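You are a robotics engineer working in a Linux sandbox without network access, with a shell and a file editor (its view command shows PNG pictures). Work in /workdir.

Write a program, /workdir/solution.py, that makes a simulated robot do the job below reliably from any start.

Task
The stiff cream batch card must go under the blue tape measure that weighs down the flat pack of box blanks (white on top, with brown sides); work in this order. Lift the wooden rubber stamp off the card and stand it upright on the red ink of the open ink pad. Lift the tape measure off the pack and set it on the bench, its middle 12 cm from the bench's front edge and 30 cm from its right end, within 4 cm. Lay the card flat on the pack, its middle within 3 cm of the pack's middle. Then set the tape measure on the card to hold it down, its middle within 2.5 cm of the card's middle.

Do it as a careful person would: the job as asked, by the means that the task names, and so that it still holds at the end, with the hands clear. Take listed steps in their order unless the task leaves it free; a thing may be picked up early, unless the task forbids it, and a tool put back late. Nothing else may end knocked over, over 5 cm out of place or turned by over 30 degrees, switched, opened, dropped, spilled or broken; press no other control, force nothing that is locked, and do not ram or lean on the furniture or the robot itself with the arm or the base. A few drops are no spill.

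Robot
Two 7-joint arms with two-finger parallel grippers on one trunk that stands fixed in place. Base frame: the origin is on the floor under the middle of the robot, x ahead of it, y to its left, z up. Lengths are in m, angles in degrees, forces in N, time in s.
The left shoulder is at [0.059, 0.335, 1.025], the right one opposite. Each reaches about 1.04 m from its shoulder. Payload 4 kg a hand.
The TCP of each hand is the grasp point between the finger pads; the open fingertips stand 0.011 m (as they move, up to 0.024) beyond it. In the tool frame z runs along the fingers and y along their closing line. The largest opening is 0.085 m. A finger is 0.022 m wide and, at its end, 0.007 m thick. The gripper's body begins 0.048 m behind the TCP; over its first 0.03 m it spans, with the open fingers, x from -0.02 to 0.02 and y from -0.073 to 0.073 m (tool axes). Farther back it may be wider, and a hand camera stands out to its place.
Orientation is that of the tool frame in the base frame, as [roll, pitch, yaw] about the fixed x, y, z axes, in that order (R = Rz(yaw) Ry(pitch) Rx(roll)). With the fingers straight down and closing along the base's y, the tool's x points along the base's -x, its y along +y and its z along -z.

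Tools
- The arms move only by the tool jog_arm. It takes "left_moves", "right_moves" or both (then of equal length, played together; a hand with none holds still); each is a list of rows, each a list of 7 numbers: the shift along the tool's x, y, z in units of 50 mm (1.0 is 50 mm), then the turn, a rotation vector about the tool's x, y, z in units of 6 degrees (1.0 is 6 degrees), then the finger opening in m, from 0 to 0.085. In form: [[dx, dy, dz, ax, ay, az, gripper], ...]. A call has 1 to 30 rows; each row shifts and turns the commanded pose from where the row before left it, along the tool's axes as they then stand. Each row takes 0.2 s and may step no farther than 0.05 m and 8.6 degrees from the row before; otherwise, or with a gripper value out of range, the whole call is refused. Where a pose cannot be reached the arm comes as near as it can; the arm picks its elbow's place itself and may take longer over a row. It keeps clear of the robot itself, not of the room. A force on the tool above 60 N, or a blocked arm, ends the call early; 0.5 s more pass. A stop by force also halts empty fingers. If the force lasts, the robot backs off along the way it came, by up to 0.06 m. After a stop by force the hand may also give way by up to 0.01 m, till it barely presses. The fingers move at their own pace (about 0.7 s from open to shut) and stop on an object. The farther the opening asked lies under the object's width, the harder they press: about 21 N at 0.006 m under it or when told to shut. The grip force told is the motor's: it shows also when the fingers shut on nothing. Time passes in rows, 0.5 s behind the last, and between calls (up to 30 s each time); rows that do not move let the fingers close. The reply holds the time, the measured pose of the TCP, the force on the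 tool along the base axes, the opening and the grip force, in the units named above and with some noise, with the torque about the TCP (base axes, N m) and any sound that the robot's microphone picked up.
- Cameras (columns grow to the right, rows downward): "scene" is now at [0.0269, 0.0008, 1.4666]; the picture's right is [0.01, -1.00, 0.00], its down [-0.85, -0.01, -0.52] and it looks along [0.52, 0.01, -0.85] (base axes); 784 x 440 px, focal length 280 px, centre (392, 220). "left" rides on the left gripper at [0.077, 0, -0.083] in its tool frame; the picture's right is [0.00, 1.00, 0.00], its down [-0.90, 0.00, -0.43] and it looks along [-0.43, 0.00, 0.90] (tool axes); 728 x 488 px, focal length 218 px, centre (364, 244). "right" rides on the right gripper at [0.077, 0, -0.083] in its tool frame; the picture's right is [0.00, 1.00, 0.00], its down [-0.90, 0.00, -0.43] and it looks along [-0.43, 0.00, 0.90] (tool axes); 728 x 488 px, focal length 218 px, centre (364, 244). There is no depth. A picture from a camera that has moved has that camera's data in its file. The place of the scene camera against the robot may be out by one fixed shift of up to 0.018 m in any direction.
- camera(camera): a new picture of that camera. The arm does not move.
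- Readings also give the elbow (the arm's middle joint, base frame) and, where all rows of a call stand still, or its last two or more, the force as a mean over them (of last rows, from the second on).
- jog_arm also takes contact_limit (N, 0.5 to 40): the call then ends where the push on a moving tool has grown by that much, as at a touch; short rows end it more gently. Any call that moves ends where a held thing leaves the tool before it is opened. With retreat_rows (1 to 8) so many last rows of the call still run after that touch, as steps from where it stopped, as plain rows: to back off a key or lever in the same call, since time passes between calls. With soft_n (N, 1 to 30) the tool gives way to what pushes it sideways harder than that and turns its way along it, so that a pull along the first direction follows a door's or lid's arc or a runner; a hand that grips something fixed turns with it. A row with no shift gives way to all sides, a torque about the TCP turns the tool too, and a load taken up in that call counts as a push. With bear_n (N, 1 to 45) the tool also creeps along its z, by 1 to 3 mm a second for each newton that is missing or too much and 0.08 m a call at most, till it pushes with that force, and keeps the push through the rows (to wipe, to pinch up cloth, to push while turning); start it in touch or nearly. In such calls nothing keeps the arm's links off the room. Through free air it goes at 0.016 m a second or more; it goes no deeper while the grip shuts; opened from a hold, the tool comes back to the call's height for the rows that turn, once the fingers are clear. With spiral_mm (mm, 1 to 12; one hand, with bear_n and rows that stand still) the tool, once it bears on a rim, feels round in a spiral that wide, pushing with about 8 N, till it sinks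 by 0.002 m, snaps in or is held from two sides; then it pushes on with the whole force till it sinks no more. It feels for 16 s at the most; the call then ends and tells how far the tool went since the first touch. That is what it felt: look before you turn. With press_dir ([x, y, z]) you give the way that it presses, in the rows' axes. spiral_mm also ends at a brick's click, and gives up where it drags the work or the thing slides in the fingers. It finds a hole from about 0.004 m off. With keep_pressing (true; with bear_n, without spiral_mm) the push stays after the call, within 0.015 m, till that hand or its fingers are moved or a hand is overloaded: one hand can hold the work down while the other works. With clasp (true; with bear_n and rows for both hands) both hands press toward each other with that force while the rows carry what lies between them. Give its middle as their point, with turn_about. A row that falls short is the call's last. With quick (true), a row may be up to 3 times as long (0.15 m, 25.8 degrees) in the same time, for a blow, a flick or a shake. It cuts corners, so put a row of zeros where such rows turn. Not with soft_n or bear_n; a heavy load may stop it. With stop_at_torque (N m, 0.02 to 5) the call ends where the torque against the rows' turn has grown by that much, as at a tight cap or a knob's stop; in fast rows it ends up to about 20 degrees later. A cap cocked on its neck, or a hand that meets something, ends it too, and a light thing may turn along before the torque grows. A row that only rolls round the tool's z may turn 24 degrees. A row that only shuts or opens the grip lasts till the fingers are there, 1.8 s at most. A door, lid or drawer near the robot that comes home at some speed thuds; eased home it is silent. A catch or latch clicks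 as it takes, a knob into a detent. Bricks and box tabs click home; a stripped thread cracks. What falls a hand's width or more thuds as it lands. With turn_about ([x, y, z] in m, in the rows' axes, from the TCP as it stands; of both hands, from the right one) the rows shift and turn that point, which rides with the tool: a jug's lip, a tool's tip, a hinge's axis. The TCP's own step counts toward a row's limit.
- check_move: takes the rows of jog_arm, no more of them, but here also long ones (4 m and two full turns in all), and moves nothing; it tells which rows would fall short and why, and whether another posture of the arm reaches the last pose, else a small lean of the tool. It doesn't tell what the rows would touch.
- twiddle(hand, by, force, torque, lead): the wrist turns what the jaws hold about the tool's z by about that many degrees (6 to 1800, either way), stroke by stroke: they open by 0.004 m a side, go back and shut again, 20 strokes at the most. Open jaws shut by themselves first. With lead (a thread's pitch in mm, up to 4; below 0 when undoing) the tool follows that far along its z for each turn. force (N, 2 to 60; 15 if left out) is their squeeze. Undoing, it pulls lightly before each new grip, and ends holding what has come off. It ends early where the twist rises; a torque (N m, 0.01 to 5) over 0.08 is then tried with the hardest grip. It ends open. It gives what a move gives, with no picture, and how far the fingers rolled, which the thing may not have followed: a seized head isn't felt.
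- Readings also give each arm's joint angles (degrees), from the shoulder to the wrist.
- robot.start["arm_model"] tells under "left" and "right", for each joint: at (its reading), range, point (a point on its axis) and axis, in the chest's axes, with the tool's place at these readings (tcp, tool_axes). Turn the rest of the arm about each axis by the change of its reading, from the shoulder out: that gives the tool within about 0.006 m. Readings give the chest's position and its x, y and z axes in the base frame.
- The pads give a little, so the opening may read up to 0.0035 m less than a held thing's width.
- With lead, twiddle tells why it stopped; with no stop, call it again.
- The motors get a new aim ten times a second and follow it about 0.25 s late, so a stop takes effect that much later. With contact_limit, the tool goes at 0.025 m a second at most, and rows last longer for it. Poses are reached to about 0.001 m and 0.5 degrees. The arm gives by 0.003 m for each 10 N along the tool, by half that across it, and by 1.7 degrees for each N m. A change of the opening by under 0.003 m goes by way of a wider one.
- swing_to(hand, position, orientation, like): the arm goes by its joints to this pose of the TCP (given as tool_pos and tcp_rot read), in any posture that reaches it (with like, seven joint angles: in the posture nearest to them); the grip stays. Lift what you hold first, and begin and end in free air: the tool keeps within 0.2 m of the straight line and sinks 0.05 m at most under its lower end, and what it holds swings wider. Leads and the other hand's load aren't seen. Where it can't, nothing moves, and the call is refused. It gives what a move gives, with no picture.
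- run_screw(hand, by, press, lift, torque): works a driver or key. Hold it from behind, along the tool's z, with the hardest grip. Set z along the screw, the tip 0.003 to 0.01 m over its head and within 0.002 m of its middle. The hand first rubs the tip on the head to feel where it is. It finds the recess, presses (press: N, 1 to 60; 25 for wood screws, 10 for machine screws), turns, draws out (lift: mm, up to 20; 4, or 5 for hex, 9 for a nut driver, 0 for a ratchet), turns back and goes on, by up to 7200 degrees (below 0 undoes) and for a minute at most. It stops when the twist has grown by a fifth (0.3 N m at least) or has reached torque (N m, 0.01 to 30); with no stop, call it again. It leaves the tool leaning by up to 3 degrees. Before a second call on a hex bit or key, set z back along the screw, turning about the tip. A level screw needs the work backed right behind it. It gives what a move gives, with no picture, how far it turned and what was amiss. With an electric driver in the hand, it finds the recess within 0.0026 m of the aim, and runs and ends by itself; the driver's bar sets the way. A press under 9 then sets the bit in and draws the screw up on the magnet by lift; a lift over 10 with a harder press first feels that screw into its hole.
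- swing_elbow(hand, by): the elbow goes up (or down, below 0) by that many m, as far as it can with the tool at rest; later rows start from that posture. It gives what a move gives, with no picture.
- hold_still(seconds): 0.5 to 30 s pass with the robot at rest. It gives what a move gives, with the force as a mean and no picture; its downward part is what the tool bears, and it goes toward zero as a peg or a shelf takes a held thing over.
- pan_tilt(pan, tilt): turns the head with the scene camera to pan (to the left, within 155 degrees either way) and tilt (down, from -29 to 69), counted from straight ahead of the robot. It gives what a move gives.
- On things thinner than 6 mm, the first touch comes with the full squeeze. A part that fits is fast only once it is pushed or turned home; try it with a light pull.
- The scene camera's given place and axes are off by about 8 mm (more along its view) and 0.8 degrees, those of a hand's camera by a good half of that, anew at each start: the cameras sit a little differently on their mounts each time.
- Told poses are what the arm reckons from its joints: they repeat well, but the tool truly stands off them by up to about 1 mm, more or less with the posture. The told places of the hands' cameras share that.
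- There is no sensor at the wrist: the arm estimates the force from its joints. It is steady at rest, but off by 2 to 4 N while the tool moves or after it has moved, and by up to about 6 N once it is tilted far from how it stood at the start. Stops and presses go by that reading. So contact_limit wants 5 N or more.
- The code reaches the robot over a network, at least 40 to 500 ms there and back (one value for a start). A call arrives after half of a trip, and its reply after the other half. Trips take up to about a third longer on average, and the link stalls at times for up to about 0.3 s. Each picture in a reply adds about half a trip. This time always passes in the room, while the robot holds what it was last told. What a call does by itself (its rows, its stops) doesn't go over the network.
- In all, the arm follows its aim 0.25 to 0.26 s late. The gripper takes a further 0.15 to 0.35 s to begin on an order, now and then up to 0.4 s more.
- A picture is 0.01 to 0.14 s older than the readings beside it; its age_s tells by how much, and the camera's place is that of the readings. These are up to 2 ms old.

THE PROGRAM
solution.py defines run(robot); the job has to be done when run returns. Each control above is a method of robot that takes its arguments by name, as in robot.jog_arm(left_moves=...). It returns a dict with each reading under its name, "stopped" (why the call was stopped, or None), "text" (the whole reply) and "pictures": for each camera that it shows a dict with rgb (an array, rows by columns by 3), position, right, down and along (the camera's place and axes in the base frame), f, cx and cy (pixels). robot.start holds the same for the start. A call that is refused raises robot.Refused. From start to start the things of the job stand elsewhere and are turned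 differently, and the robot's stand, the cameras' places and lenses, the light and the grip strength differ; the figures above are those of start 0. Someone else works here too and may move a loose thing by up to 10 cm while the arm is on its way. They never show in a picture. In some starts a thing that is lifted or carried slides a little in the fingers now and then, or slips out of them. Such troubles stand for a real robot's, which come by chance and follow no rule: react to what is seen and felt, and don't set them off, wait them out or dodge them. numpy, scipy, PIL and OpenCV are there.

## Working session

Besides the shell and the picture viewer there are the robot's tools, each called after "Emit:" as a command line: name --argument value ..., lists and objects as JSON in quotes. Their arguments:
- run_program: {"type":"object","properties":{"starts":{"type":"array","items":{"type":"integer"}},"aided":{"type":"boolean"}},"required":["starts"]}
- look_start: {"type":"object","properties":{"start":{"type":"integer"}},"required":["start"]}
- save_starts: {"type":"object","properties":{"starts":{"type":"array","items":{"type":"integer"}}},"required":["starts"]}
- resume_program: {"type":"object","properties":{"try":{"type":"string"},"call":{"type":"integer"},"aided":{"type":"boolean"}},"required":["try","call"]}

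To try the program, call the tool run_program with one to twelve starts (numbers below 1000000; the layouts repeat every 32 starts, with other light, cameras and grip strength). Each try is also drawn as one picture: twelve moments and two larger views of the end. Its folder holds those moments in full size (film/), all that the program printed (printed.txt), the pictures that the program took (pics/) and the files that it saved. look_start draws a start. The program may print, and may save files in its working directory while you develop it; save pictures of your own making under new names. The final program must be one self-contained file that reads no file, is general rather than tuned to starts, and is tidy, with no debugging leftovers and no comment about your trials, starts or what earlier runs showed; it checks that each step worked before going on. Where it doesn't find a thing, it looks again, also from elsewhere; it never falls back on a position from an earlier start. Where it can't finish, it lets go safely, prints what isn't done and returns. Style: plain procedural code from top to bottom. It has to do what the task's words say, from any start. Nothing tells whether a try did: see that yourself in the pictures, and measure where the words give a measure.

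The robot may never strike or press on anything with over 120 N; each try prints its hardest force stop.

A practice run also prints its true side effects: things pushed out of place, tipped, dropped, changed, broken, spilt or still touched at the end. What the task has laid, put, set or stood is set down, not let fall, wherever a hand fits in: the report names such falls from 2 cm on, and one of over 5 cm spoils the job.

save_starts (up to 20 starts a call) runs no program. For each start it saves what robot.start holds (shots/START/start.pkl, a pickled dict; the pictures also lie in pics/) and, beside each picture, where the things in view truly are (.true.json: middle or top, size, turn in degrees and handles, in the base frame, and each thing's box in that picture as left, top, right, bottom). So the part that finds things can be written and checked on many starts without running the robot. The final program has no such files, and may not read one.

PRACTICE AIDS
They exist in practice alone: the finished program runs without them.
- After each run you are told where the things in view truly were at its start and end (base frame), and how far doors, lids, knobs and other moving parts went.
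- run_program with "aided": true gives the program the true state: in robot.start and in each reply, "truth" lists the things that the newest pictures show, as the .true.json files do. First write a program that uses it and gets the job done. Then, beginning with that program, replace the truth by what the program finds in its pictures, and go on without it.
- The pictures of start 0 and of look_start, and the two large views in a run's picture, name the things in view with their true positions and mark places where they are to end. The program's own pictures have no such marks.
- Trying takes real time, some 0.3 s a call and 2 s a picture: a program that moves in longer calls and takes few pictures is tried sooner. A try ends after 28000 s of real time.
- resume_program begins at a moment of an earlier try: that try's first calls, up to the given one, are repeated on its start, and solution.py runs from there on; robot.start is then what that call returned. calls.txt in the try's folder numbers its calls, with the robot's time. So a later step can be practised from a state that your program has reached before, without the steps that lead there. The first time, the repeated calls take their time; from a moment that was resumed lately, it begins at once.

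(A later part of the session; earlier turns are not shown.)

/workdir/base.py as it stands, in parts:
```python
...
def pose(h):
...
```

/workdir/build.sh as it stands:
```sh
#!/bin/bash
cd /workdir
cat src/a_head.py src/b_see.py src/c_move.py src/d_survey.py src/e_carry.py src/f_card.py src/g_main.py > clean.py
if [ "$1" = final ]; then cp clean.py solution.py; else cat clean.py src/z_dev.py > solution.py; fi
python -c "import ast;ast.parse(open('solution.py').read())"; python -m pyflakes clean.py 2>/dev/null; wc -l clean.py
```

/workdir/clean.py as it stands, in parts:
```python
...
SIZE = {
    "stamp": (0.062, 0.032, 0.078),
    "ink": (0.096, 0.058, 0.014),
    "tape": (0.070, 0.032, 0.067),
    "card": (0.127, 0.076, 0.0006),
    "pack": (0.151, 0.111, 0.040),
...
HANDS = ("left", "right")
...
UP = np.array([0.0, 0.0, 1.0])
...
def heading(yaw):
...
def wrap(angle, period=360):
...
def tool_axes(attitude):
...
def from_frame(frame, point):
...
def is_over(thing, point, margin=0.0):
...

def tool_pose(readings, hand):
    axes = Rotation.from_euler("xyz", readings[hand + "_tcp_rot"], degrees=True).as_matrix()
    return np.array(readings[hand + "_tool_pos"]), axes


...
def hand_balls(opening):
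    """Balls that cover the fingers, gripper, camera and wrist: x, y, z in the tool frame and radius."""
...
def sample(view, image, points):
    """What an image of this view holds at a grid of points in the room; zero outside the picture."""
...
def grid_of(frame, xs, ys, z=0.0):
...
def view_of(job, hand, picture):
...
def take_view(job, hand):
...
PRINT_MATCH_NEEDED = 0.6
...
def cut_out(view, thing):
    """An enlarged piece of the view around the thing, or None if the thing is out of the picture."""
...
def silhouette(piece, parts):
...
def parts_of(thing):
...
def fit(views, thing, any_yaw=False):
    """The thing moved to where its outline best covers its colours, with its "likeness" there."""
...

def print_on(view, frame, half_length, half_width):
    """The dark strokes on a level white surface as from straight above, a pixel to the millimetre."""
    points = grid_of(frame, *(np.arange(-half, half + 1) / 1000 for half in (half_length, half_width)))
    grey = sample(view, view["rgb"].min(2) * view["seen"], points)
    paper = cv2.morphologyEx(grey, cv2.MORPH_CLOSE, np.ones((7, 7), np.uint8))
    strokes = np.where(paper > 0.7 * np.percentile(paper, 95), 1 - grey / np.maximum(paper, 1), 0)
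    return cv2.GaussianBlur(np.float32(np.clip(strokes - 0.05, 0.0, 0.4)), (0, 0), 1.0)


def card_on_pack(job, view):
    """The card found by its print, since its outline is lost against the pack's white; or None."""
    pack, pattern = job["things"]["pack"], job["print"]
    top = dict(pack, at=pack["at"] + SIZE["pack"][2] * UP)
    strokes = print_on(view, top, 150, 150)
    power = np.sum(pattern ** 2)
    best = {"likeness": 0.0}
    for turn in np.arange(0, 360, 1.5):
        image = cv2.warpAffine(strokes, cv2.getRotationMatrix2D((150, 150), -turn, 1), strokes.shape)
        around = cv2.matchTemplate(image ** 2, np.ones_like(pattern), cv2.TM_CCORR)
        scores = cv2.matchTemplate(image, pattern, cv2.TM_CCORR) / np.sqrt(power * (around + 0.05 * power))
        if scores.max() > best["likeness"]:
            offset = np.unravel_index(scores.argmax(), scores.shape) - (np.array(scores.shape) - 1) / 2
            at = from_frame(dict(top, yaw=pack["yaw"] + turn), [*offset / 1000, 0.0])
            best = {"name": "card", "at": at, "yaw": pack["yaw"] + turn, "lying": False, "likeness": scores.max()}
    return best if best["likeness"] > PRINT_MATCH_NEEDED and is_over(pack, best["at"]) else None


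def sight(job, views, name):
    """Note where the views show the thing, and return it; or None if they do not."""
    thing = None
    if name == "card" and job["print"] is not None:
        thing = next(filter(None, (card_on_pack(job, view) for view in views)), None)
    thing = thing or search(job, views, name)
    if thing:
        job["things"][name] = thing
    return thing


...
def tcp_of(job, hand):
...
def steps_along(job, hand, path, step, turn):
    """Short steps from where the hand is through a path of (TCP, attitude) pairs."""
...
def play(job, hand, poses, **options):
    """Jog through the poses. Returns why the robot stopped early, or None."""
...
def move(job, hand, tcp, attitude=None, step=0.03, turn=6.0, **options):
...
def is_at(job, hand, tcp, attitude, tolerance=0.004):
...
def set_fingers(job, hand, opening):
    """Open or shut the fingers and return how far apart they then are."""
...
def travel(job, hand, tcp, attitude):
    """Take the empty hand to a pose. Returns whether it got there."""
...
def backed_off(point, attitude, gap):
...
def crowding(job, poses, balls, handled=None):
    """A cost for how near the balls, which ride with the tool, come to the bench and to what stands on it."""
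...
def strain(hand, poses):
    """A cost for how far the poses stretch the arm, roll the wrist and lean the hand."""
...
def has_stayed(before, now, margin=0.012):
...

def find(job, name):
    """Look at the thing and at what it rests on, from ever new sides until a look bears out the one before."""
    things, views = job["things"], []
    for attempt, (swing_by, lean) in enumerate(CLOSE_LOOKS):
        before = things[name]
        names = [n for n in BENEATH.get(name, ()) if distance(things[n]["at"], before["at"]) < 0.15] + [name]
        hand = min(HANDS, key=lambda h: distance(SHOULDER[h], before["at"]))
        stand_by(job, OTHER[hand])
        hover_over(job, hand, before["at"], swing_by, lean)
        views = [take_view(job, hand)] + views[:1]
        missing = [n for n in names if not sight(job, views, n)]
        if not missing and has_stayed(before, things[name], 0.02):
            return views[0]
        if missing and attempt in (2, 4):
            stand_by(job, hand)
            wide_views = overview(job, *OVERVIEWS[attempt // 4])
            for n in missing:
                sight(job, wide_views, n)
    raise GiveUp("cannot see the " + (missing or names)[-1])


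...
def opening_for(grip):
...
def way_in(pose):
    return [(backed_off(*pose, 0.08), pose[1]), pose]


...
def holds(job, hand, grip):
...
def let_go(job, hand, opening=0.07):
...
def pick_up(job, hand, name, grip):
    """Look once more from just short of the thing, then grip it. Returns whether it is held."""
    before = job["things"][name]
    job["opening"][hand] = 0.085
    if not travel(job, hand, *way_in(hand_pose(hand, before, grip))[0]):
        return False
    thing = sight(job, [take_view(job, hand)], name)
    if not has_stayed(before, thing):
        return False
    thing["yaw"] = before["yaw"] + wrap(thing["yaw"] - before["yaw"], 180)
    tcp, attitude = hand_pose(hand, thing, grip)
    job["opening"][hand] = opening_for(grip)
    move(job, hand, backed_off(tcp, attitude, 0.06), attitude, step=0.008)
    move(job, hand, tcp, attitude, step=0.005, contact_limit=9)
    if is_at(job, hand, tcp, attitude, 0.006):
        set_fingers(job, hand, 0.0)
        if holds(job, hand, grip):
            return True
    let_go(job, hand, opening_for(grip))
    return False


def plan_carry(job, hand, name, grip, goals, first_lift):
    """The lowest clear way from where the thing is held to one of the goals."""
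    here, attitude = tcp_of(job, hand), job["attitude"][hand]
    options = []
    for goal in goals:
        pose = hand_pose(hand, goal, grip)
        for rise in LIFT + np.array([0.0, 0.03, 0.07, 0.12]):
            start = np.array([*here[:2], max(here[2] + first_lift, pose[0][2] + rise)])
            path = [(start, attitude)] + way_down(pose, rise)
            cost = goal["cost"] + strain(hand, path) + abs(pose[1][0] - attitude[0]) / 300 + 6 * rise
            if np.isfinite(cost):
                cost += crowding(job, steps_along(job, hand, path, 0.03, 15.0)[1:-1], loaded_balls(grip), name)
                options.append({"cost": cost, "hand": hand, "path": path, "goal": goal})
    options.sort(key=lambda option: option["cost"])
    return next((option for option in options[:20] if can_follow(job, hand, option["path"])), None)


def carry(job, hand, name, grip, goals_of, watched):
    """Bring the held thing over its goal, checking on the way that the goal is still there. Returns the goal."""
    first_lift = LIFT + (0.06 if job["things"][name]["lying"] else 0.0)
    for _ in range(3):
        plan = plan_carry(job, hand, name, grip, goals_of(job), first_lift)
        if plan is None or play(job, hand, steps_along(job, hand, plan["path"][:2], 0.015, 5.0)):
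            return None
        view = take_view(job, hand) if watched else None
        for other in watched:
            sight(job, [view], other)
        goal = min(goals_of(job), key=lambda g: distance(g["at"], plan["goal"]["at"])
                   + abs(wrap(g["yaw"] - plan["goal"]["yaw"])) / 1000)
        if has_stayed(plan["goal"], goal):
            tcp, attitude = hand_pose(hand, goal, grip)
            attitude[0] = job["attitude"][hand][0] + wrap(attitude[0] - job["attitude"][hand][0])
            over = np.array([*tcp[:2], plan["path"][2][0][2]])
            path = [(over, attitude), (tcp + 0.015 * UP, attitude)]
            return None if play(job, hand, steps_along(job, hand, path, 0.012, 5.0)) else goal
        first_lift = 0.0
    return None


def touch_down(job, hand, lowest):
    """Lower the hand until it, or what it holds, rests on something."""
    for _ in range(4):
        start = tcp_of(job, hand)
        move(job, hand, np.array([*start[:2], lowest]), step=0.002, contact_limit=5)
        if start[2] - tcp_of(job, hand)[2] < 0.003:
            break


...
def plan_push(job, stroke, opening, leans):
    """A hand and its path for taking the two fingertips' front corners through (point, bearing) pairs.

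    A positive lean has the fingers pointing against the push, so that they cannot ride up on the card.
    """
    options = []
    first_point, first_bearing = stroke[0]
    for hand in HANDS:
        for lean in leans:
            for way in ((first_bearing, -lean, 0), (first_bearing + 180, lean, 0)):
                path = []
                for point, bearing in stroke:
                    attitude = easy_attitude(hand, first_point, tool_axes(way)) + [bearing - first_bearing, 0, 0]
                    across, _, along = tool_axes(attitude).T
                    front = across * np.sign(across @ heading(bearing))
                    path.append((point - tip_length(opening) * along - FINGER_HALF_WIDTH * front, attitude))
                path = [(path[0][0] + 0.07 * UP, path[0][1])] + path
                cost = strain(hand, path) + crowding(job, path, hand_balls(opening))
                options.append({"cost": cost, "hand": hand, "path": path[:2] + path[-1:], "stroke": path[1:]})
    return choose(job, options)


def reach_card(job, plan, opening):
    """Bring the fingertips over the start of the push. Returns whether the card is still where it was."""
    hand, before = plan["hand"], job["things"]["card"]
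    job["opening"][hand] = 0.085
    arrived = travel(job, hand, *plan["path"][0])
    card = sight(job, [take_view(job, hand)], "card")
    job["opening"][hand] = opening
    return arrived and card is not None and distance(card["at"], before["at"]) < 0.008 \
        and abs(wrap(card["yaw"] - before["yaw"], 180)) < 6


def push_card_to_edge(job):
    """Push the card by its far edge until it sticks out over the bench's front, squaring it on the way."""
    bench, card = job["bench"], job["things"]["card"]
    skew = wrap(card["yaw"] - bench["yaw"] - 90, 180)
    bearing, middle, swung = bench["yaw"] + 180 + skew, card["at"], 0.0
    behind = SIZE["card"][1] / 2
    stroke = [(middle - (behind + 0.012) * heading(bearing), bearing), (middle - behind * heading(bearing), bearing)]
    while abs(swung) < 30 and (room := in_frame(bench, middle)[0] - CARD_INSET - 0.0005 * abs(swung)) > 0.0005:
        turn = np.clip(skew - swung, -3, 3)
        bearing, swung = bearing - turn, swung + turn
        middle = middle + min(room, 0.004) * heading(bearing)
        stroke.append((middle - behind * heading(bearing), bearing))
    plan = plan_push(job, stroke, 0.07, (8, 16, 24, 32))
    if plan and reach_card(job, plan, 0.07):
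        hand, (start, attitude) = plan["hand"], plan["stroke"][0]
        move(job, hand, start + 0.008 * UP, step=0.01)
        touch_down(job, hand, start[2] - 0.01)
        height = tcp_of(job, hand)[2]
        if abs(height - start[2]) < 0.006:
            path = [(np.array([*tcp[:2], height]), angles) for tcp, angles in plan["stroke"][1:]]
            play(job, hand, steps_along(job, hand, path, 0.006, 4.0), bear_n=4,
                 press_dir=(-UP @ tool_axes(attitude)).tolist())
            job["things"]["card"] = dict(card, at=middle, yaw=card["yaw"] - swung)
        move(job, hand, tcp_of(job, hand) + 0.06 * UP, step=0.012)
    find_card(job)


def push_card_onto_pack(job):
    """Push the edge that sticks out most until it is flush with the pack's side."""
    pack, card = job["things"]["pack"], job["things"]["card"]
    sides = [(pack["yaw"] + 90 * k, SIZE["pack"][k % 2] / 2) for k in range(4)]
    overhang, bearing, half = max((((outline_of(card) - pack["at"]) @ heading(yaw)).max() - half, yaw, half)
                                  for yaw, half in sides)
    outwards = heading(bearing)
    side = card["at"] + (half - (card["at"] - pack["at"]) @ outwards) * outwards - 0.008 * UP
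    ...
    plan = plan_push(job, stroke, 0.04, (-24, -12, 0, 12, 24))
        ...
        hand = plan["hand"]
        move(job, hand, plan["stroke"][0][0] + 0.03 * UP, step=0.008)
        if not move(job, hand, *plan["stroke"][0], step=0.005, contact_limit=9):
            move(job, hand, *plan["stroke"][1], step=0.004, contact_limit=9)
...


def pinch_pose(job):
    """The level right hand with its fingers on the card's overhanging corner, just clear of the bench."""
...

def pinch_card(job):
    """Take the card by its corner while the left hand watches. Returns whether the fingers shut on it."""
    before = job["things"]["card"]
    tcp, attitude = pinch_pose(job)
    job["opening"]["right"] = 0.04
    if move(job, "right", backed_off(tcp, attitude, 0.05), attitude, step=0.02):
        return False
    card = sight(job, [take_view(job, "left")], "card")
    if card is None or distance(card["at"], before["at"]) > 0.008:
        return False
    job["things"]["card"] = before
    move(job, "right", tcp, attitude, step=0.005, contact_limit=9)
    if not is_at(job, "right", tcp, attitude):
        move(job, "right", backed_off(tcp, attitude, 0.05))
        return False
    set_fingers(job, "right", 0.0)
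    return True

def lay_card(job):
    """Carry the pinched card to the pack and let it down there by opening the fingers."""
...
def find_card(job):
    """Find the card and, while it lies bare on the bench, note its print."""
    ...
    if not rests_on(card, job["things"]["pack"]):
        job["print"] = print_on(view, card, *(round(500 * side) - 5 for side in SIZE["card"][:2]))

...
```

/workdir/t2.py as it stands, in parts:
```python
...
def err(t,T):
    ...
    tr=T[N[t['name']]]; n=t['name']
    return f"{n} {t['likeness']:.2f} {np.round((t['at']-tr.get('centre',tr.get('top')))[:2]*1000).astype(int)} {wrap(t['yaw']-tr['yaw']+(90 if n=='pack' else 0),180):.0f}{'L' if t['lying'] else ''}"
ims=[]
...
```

Emit:
resume_program --try "009_start7" --call 57 --aided true

```text
start 7: the program ran to its end; ended at 187 s after 47 calls; force stops 0; side effects: none; picture: runs/012_start7/film.png
truly, at the start (base frame, m): rubber stamp middle [0.64, -0.08, 0.82], turned -90.0 degrees; pad top [0.916, -0.213, 0.794], turned -178.0 degrees; tape measure middle [0.7, 0.16, 0.853], turned -90.0 degrees; checking bench top top [0.69, 0.25, 0.78], turned -90.0 degrees; batch card middle [0.64, -0.08, 0.78], turned -90.0 degrees; pack of box blanks middle [0.7, 0.2, 0.8], turned 0.0 degrees
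truly, at the end (base frame, m): rubber stamp middle [0.918, -0.216, 0.833], turned -175.0 degrees; tape measure middle [0.67, -0.3, 0.813], turned -150.0 degrees; checking bench top top [0.69, 0.25, 0.78], turned -90.0 degrees; batch card middle [0.593, -0.078, 0.78], turned -92.0 degrees; pack of box blanks middle [0.7, 0.2, 0.8], turned 0.0 degrees; sample box flap middle [0.867, 0.08, 0.876], turned to -0.0 degrees (shut 0.0, open 150.0); sample box middle [0.87, 0.08, 0.828], turned -90.0 degrees; ink pad middle [0.917, -0.249, 0.788], turned -178.0 degrees; empty bulb box middle [0.87, 0.16, 0.828], turned -90.0 degrees; marker pen middle [0.968, -0.05, 0.789], turned -107.0 degrees; empty bulb box flap middle [0.913, 0.16, 0.901], turned to 125.0 degrees (shut 0.0, open 150.0); empty bulb box middle [0.87, 0.24, 0.828], turned -90.0 degrees; empty bulb box flap middle [0.913, 0.24, 0.901], turned to 125.0 degrees (shut 0.0, open 150.0); sponge middle [0.88, -0.43, 0.796]
truly, parts that move: sample box flap turns from 0 (shut) to 150 (open) degrees: -0 at the start, -0 to -0 on the way, -0 at the end; empty bulb box flap turns from 0 (shut) to 150 (open) degrees: 125 at the start, 125 to 125 on the way, 125 at the end; empty bulb box flap turns from 0 (shut) to 150 (open) degrees: 125 at the start, 125 to 125 on the way, 125 at the end; print button slides from 0 (shut) to 4 (open) mm: -0 at the start, -0 to -0 on the way, -0 at the end; spray bottle trigger turns from 0 (shut) to 20 (open) degrees: -0 at the start, -0 to -0 on the way, -0 at the end; empty bulb box flap turns from 0 (shut) to 150 (open) degrees: 125 at the start, 125 to 125 on the way, 125 at the end
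start [ 0.6893 -0.0824  0.8684] [-180.1  -32.4   -0.4] [0.6, 2.2, -0.7] card [0.64, -0.08, 0.78] -90.0
32 0.07 8 0 touch 0.0002 aim x 0.626
   end [ 0.6722 -0.08    0.7997] [-179.9  -33.     0.2] [8.6, 1.3, 8.2] card [0.634, -0.08, 0.78] -90.0
   up [ 0.6655 -0.0797  0.8412] [-179.7  -31.8    0.4] [0.2, 1.2, -1.4] card [0.632, -0.08, 0.78] -90.0
32 0.07 0 0.003 touch 0.0004 aim x 0.618
   pre [-2.0, 1.1, 3.8]
   end [ 0.6587 -0.0808  0.8001] [-180.1  -32.6    0. ] [3.1, 2.4, 2.3] card [0.622, -0.079, 0.78] -92.0
   up [ 0.6568 -0.0805  0.847 ] [-180.3  -32.1   -0.2] [1.1, 1.5, -2.5] card [0.621, -0.079, 0.78] -92.0
32 0.05 8 0 touch 0.0006 aim x 0.607
   end [ 0.6508 -0.081   0.8038] [-181.9  -33.1   -0.2] [7.5, -0.3, 7.3] card [0.615, -0.079, 0.78] -92.0
   up [ 0.6445 -0.0804  0.8459] [-1.818e+02 -3.210e+01  1.000e-01] [0.3, 0.9, -1.4] card [0.614, -0.079, 0.78] -92.0
12 0.07 4 0 touch 0.0003 aim x 0.6
   end [ 0.6496 -0.0809  0.7981] [-181.9  -12.3    0.2] [5.2, -0.4, 5.7] card [0.604, -0.079, 0.78] -92.0
   up [ 0.6459 -0.0806  0.8438] [-182.   -11.7   -0.2] [0.2, 0.6, -1.7] card [0.603, -0.079, 0.78] -92.0
12 0.07 8 0 touch 0.0004 aim x 0.589
   end [ 0.6402 -0.0801  0.7981] [-182.1  -13.1    0. ] [7.8, -1.7, 7.1] card [0.595, -0.078, 0.78] -92.0
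   up [ 0.6345 -0.0805  0.8388] [-182.   -11.9   -0. ] [0.2, 0.4, -1.5] card [0.593, -0.078, 0.78] -92.0
0 steps [104 187s] END cpu 1
```

```bash
cd /workdir; python - <<'EOF'
s=open('src/b_see.py').read()
a=s.index('def print_on'); b=s.index('def sight(')
s=s[:a]+'''def print_on(view, frame, half_length, half_width):
    """The dark strokes on level white paper, a pixel to the millimetre, and where such paper is in view."""
    points = grid_of(frame, *(np.arange(-half, half + 1) / 1000 for half in (half_length, half_width)))
    grey = sample(view, view["rgb"].min(2) * view["seen"], points)
    paper = cv2.morphologyEx(grey, cv2.MORPH_CLOSE, np.ones((7, 7), np.uint8))
    bare = cv2.erode(np.float32(paper > 0.65 * np.percentile(paper, 95)), np.ones((5, 5), np.uint8))
    strokes = np.clip(0.95 - grey / np.maximum(paper, 1), 0.0, 0.4) * bare
    return cv2.GaussianBlur(strokes, (0, 0), 1.0), bare


def card_on_pack(job, view):
    """The card found by its print, since its outline is lost against the pack's white; or None."""
    pack, pattern = job["things"]["pack"], job["print"]
    top = dict(pack, at=pack["at"] + SIZE["pack"][2] * UP)
    seen = print_on(view, top, 150, 150)
    whole = np.sum(pattern ** 2)
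    best = {"likeness": 0.0}
    for turn in np.arange(0, 360, 1.5):
        warp = cv2.getRotationMatrix2D((150, 150), -turn, 1)
        strokes, bare = (cv2.warpAffine(image, warp, image.shape) for image in seen)
        expected = np.maximum(cv2.matchTemplate(bare, pattern ** 2, cv2.TM_CCORR), 0.5 * whole)
        present = cv2.matchTemplate(strokes ** 2, np.ones_like(pattern), cv2.TM_CCORR) + 0.02 * whole
        scores = cv2.matchTemplate(strokes, pattern, cv2.TM_CCORR) / np.sqrt(expected * present)
        if scores.max() > best["likeness"]:
            offset = np.unravel_index(scores.argmax(), scores.shape) - (np.array(scores.shape) - 1) / 2
            at = from_frame(dict(top, yaw=pack["yaw"] + turn), [*offset / 1000, 0.0])
            best = {"name": "card", "at": at, "yaw": pack["yaw"] + turn, "lying": False, "likeness": scores.max()}
    return best if best["likeness"] > PRINT_MATCH_NEEDED and is_over(pack, best["at"]) else None


'''+s[b:]
open('src/b_see.py','w').write(s)

s=open('src/d_survey.py').read()
s=s.replace('''def find(job, name):''','''def have_moved(job, *names):
    """A last look with both hands where they are. Only a clear change is noted and counts."""
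    views = [take_view(job, hand) for hand in HANDS] if names else []
    moved = False
    for name in names:
        before = job["things"][name]
        now = sight(job, views, name)
        if now is None or has_stayed(before, now):
            job["things"][name] = before
        else:
            moved = True
    return moved


def find(job, name):''')
open('src/d_survey.py','w').write(s)

s=open('src/e_carry.py').read()
s=s.replace("return [(backed_off(*pose, 0.08), pose[1]), pose]","return [(backed_off(*pose, 0.1), pose[1]), pose]")
a=s.index('    move(job, hand, backed_off(tcp, attitude, 0.06)'); b=s.index('def plan_carry')
s=s[:a]+'''    move(job, hand, backed_off(tcp, attitude, 0.055), attitude, step=0.008)
    if not have_moved(job, name):
        move(job, hand, tcp, attitude, step=0.005, contact_limit=9)
    if is_at(job, hand, tcp, attitude, 0.006):
        set_fingers(job, hand, 0.0)
        if holds(job, hand, grip):
            return True
    let_go(job, hand, opening_for(grip))
    return False


'''+s[b:]
a=s.index('            over = np.array([*tcp[:2]'); b=s.index('def touch_down')
s=s[:a]+'''            if move(job, hand, np.array([*tcp[:2], plan["path"][2][0][2]]), attitude, step=0.012):
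                return None
            if not have_moved(job, *watched):
                return None if move(job, hand, tcp + 0.012 * UP, step=0.012) else goal
        first_lift = 0.0
    return None


'''+s[b:]
open('src/e_carry.py','w').write(s)

s=open('src/f_card.py').read()
s=s.replace("cost = strain(hand, path) + crowding(job, path, hand_balls(opening))","cost = strain(hand, path) + crowding(job, path, hand_balls(opening)) + abs(lean) / 40")
a=s.index('def reach_card'); b=s.index('def push_card_to_edge')
s=s[:a]+'''def reach_card(job, plan, opening):
    """Bring the fingertips just over the start of the push. Returns whether the card is still where it was."""
    hand = plan["hand"]
    job["opening"][hand] = opening
    if not travel(job, hand, *plan["path"][0]) or have_moved(job, "card"):
        return False
    move(job, hand, plan["stroke"][0][0] + 0.014 * UP, step=0.005, contact_limit=9)
    return not have_moved(job, "card")


'''+s[b:]
a=s.index('        move(job, hand, start + 0.008 * UP'); b=s.index('def push_card_onto_pack')
s=s[:a]+'''        touch_down(job, hand, start[2] - 0.01)
        height = tcp_of(job, hand)[2]
        if abs(height - start[2]) < 0.006:
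            path = [(np.array([*tcp[:2], height]), angles) for tcp, angles in plan["stroke"][1:]]
            pressing = {"bear_n": 8, "press_dir": (-UP @ tool_axes(attitude)).tolist()}
            play(job, hand, steps_along(job, hand, path, 0.006, 4.0), **pressing)
            move(job, hand, *path[-1], step=0.003, **pressing)         # makes up for the arm's give
            job["things"]["card"] = dict(card, at=middle, yaw=card["yaw"] - swung)
            move(job, hand, tcp_of(job, hand) - 0.012 * heading(bearing) + 0.004 * UP)
        move(job, hand, tcp_of(job, hand) + 0.06 * UP)
    find_card(job)


'''+s[b:]
s=s.replace('''        move(job, hand, plan["stroke"][0][0] + 0.03 * UP, step=0.008)
''','')
a=s.index('def pinch_card'); b=s.index('def lay_card')
s=s[:a]+'''def pinch_card(job):
    """Take the card by its corner while the left hand watches. Returns whether the fingers shut on it."""
    tcp, attitude = pinch_pose(job)
    job["opening"]["right"] = 0.04
    if move(job, "right", backed_off(tcp, attitude, 0.05), attitude, step=0.02) or have_moved(job, "card"):
        return False
    move(job, "right", tcp, attitude, step=0.005, contact_limit=9)
    if not is_at(job, "right", tcp, attitude) or have_moved(job, "card"):
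        move(job, "right", backed_off(tcp, attitude, 0.05))
        return False
    set_fingers(job, "right", 0.0)
    return True


'''+s[b:]
s=s.replace('''for side in SIZE["card"][:2]))''','''for side in SIZE["card"][:2]))[0]''')
open('src/f_card.py','w').write(s)
EOF
./build.sh; cat > off.py <<'EOF'
import pickle,time,sys,glob
import clean
from clean import *
np.set_printoptions(precision=3,suppress=True,linewidth=200)
N={'card':'batch card','pack':'pack of box blanks','ink':'pad','stamp':'rubber stamp','tape':'tape measure'}
def load(run):
    log,cl=pickle.load(open(glob.glob(f'runs/{run}*/log.pkl')[0],'rb')); return {e['n']:e for e in log},cl
def at(e):
    job=dict(pickle.loads(pickle.dumps(e['job'])),readings=e['readings'])
    return job,view_of(job,e['hand'],dict(e['picture'],rgb=cv2.imdecode(e['picture']['rgb'],1)))
def err(t,e):
    if not t: return 'NONE'
    tr=e['truth'].get(N[t['name']]); n=t['name']
    s=f"{n} {t['likeness']:.2f}{'L' if t['lying'] else ''} "
    return s+(f"{np.round((t['at']-tr.get('centre',tr.get('top')))[:2]*1000).astype(int)} {wrap(t['yaw']-tr['yaw']+(90 if n=='pack' else 0),180):.0f}" if tr else str(t['at']))
def draw(v,t):
    p=cut_out(v,t)
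    if p is None: return np.zeros((260,520,3),np.uint8)
    z=p['f']/v['f']; c=v['centre']-p['centre']/z
    rgb=cv2.warpAffine(v['rgb'],np.column_stack([np.eye(2),-c])*z,(260,260),flags=cv2.INTER_CUBIC)[:,:,::-1].copy()
    cs,_=cv2.findContours(np.uint8(silhouette(p,parts_of(t))>127),0,1)
    b=cv2.cvtColor(np.uint8(127+127*p['says']),cv2.COLOR_GRAY2BGR)
    cv2.drawContours(b,cs,-1,(255,0,255),1)
    return np.hstack([rgb,b])
EOF
cat > t9.py <<'EOF'
from off import *
L,_=load('009'); clean.PRINT_MATCH_NEEDED=0
job,v=at(L[131]); card=fit([v],job['things']['card']); P=print_on(v,card,59,33)[0]
ims=[]
for n in (104,131,136,148,150,154,162,175,184,186,188,196):
    job,v=at(L[n]); job['print']=P; t0=time.time()
    print(n,err(card_on_pack(job,v),L[n]),round(time.time()-t0,1))
    if n>=175:
        pk=job['things']['pack']; top=dict(pk,at=pk['at']+0.04*UP); s,b=print_on(v,top,90,70)
        g=sample(v,v['rgb'][:,:,::-1],grid_of(top,np.arange(-90,91)/1000,np.arange(-70,71)/1000))
        ims.append(np.vstack([np.uint8(g),np.dstack([np.uint8(np.clip(60*b+s*900,0,255))]*3)]))
cv2.imwrite('view/m.png',cv2.resize(np.hstack(ims),None,fx=1.5,fy=1.5))
EOF
python t9.py
```

```text
1283 clean.py
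104 NONE 1.0
131 NONE 1.0
136 NONE 0.9
148 card 0.88 [1 1] -1 1.0
150 card 0.92 [ 2 -1] -1 1.0
154 card 0.89 [ 0 -2] 1 1.0
162 card 0.91 [2 2] -1 0.9
175 card 0.92 [-1  0] -1 0.9
184 card 0.85 [2 2] -1 1.0
186 card 0.79 [2 1] -1 0.9
188 card 0.87 [1 2] -1 1.0
196 card 0.89 [1 1] -1 1.0
```

View /workdir/view/m.png

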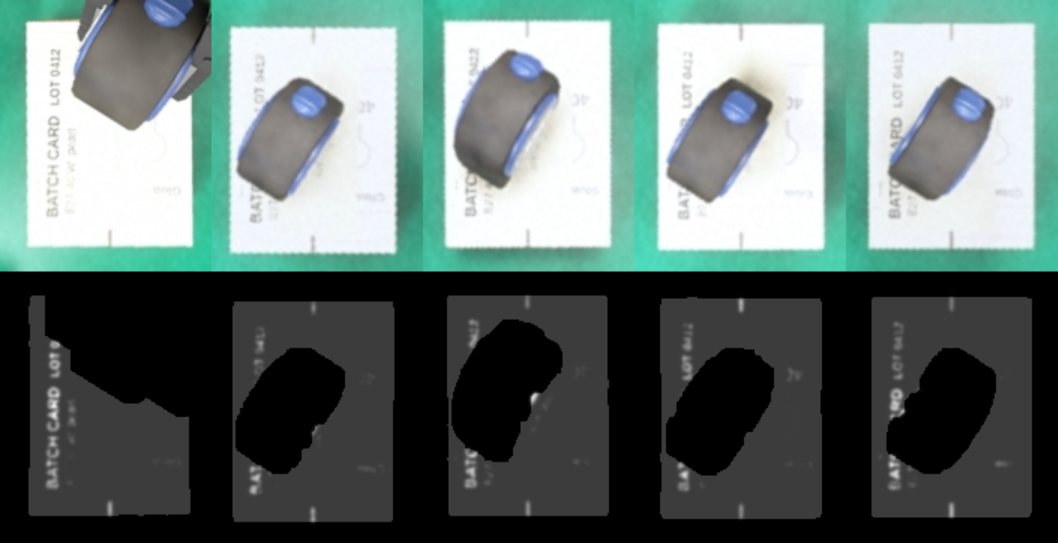

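```bash
cd /workdir; ls; wc -l src/*.py; cat build.sh
```

```text
base.py
build.sh
clean.py
cols.py
kin.py
mont.py
off.py
pics
resume.py
runs
shots
solution.py
src
start0
summ.py
t1.py
t2.py
t3.py
t4.py
t5.py
t6.py
t7.py
t8.py
t9.py
util.py
view
x1.py
  152 src/a_head.py
  329 src/b_see.py
  180 src/c_move.py
  155 src/d_survey.py
  182 src/e_carry.py
  180 src/f_card.py
  105 src/g_main.py
   76 src/z_dev.py
 1359 total
#!/bin/bash
cd /workdir
cat src/a_head.py src/b_see.py src/c_move.py src/d_survey.py src/e_carry.py src/f_card.py src/g_main.py > clean.py
if [ "$1" = final ]; then cp clean.py solution.py; else cat clean.py src/z_dev.py > solution.py; fi
python -c "import ast;ast.parse(open('solution.py').read())"; python -m pyflakes clean.py 2>/dev/null; wc -l clean.py
```

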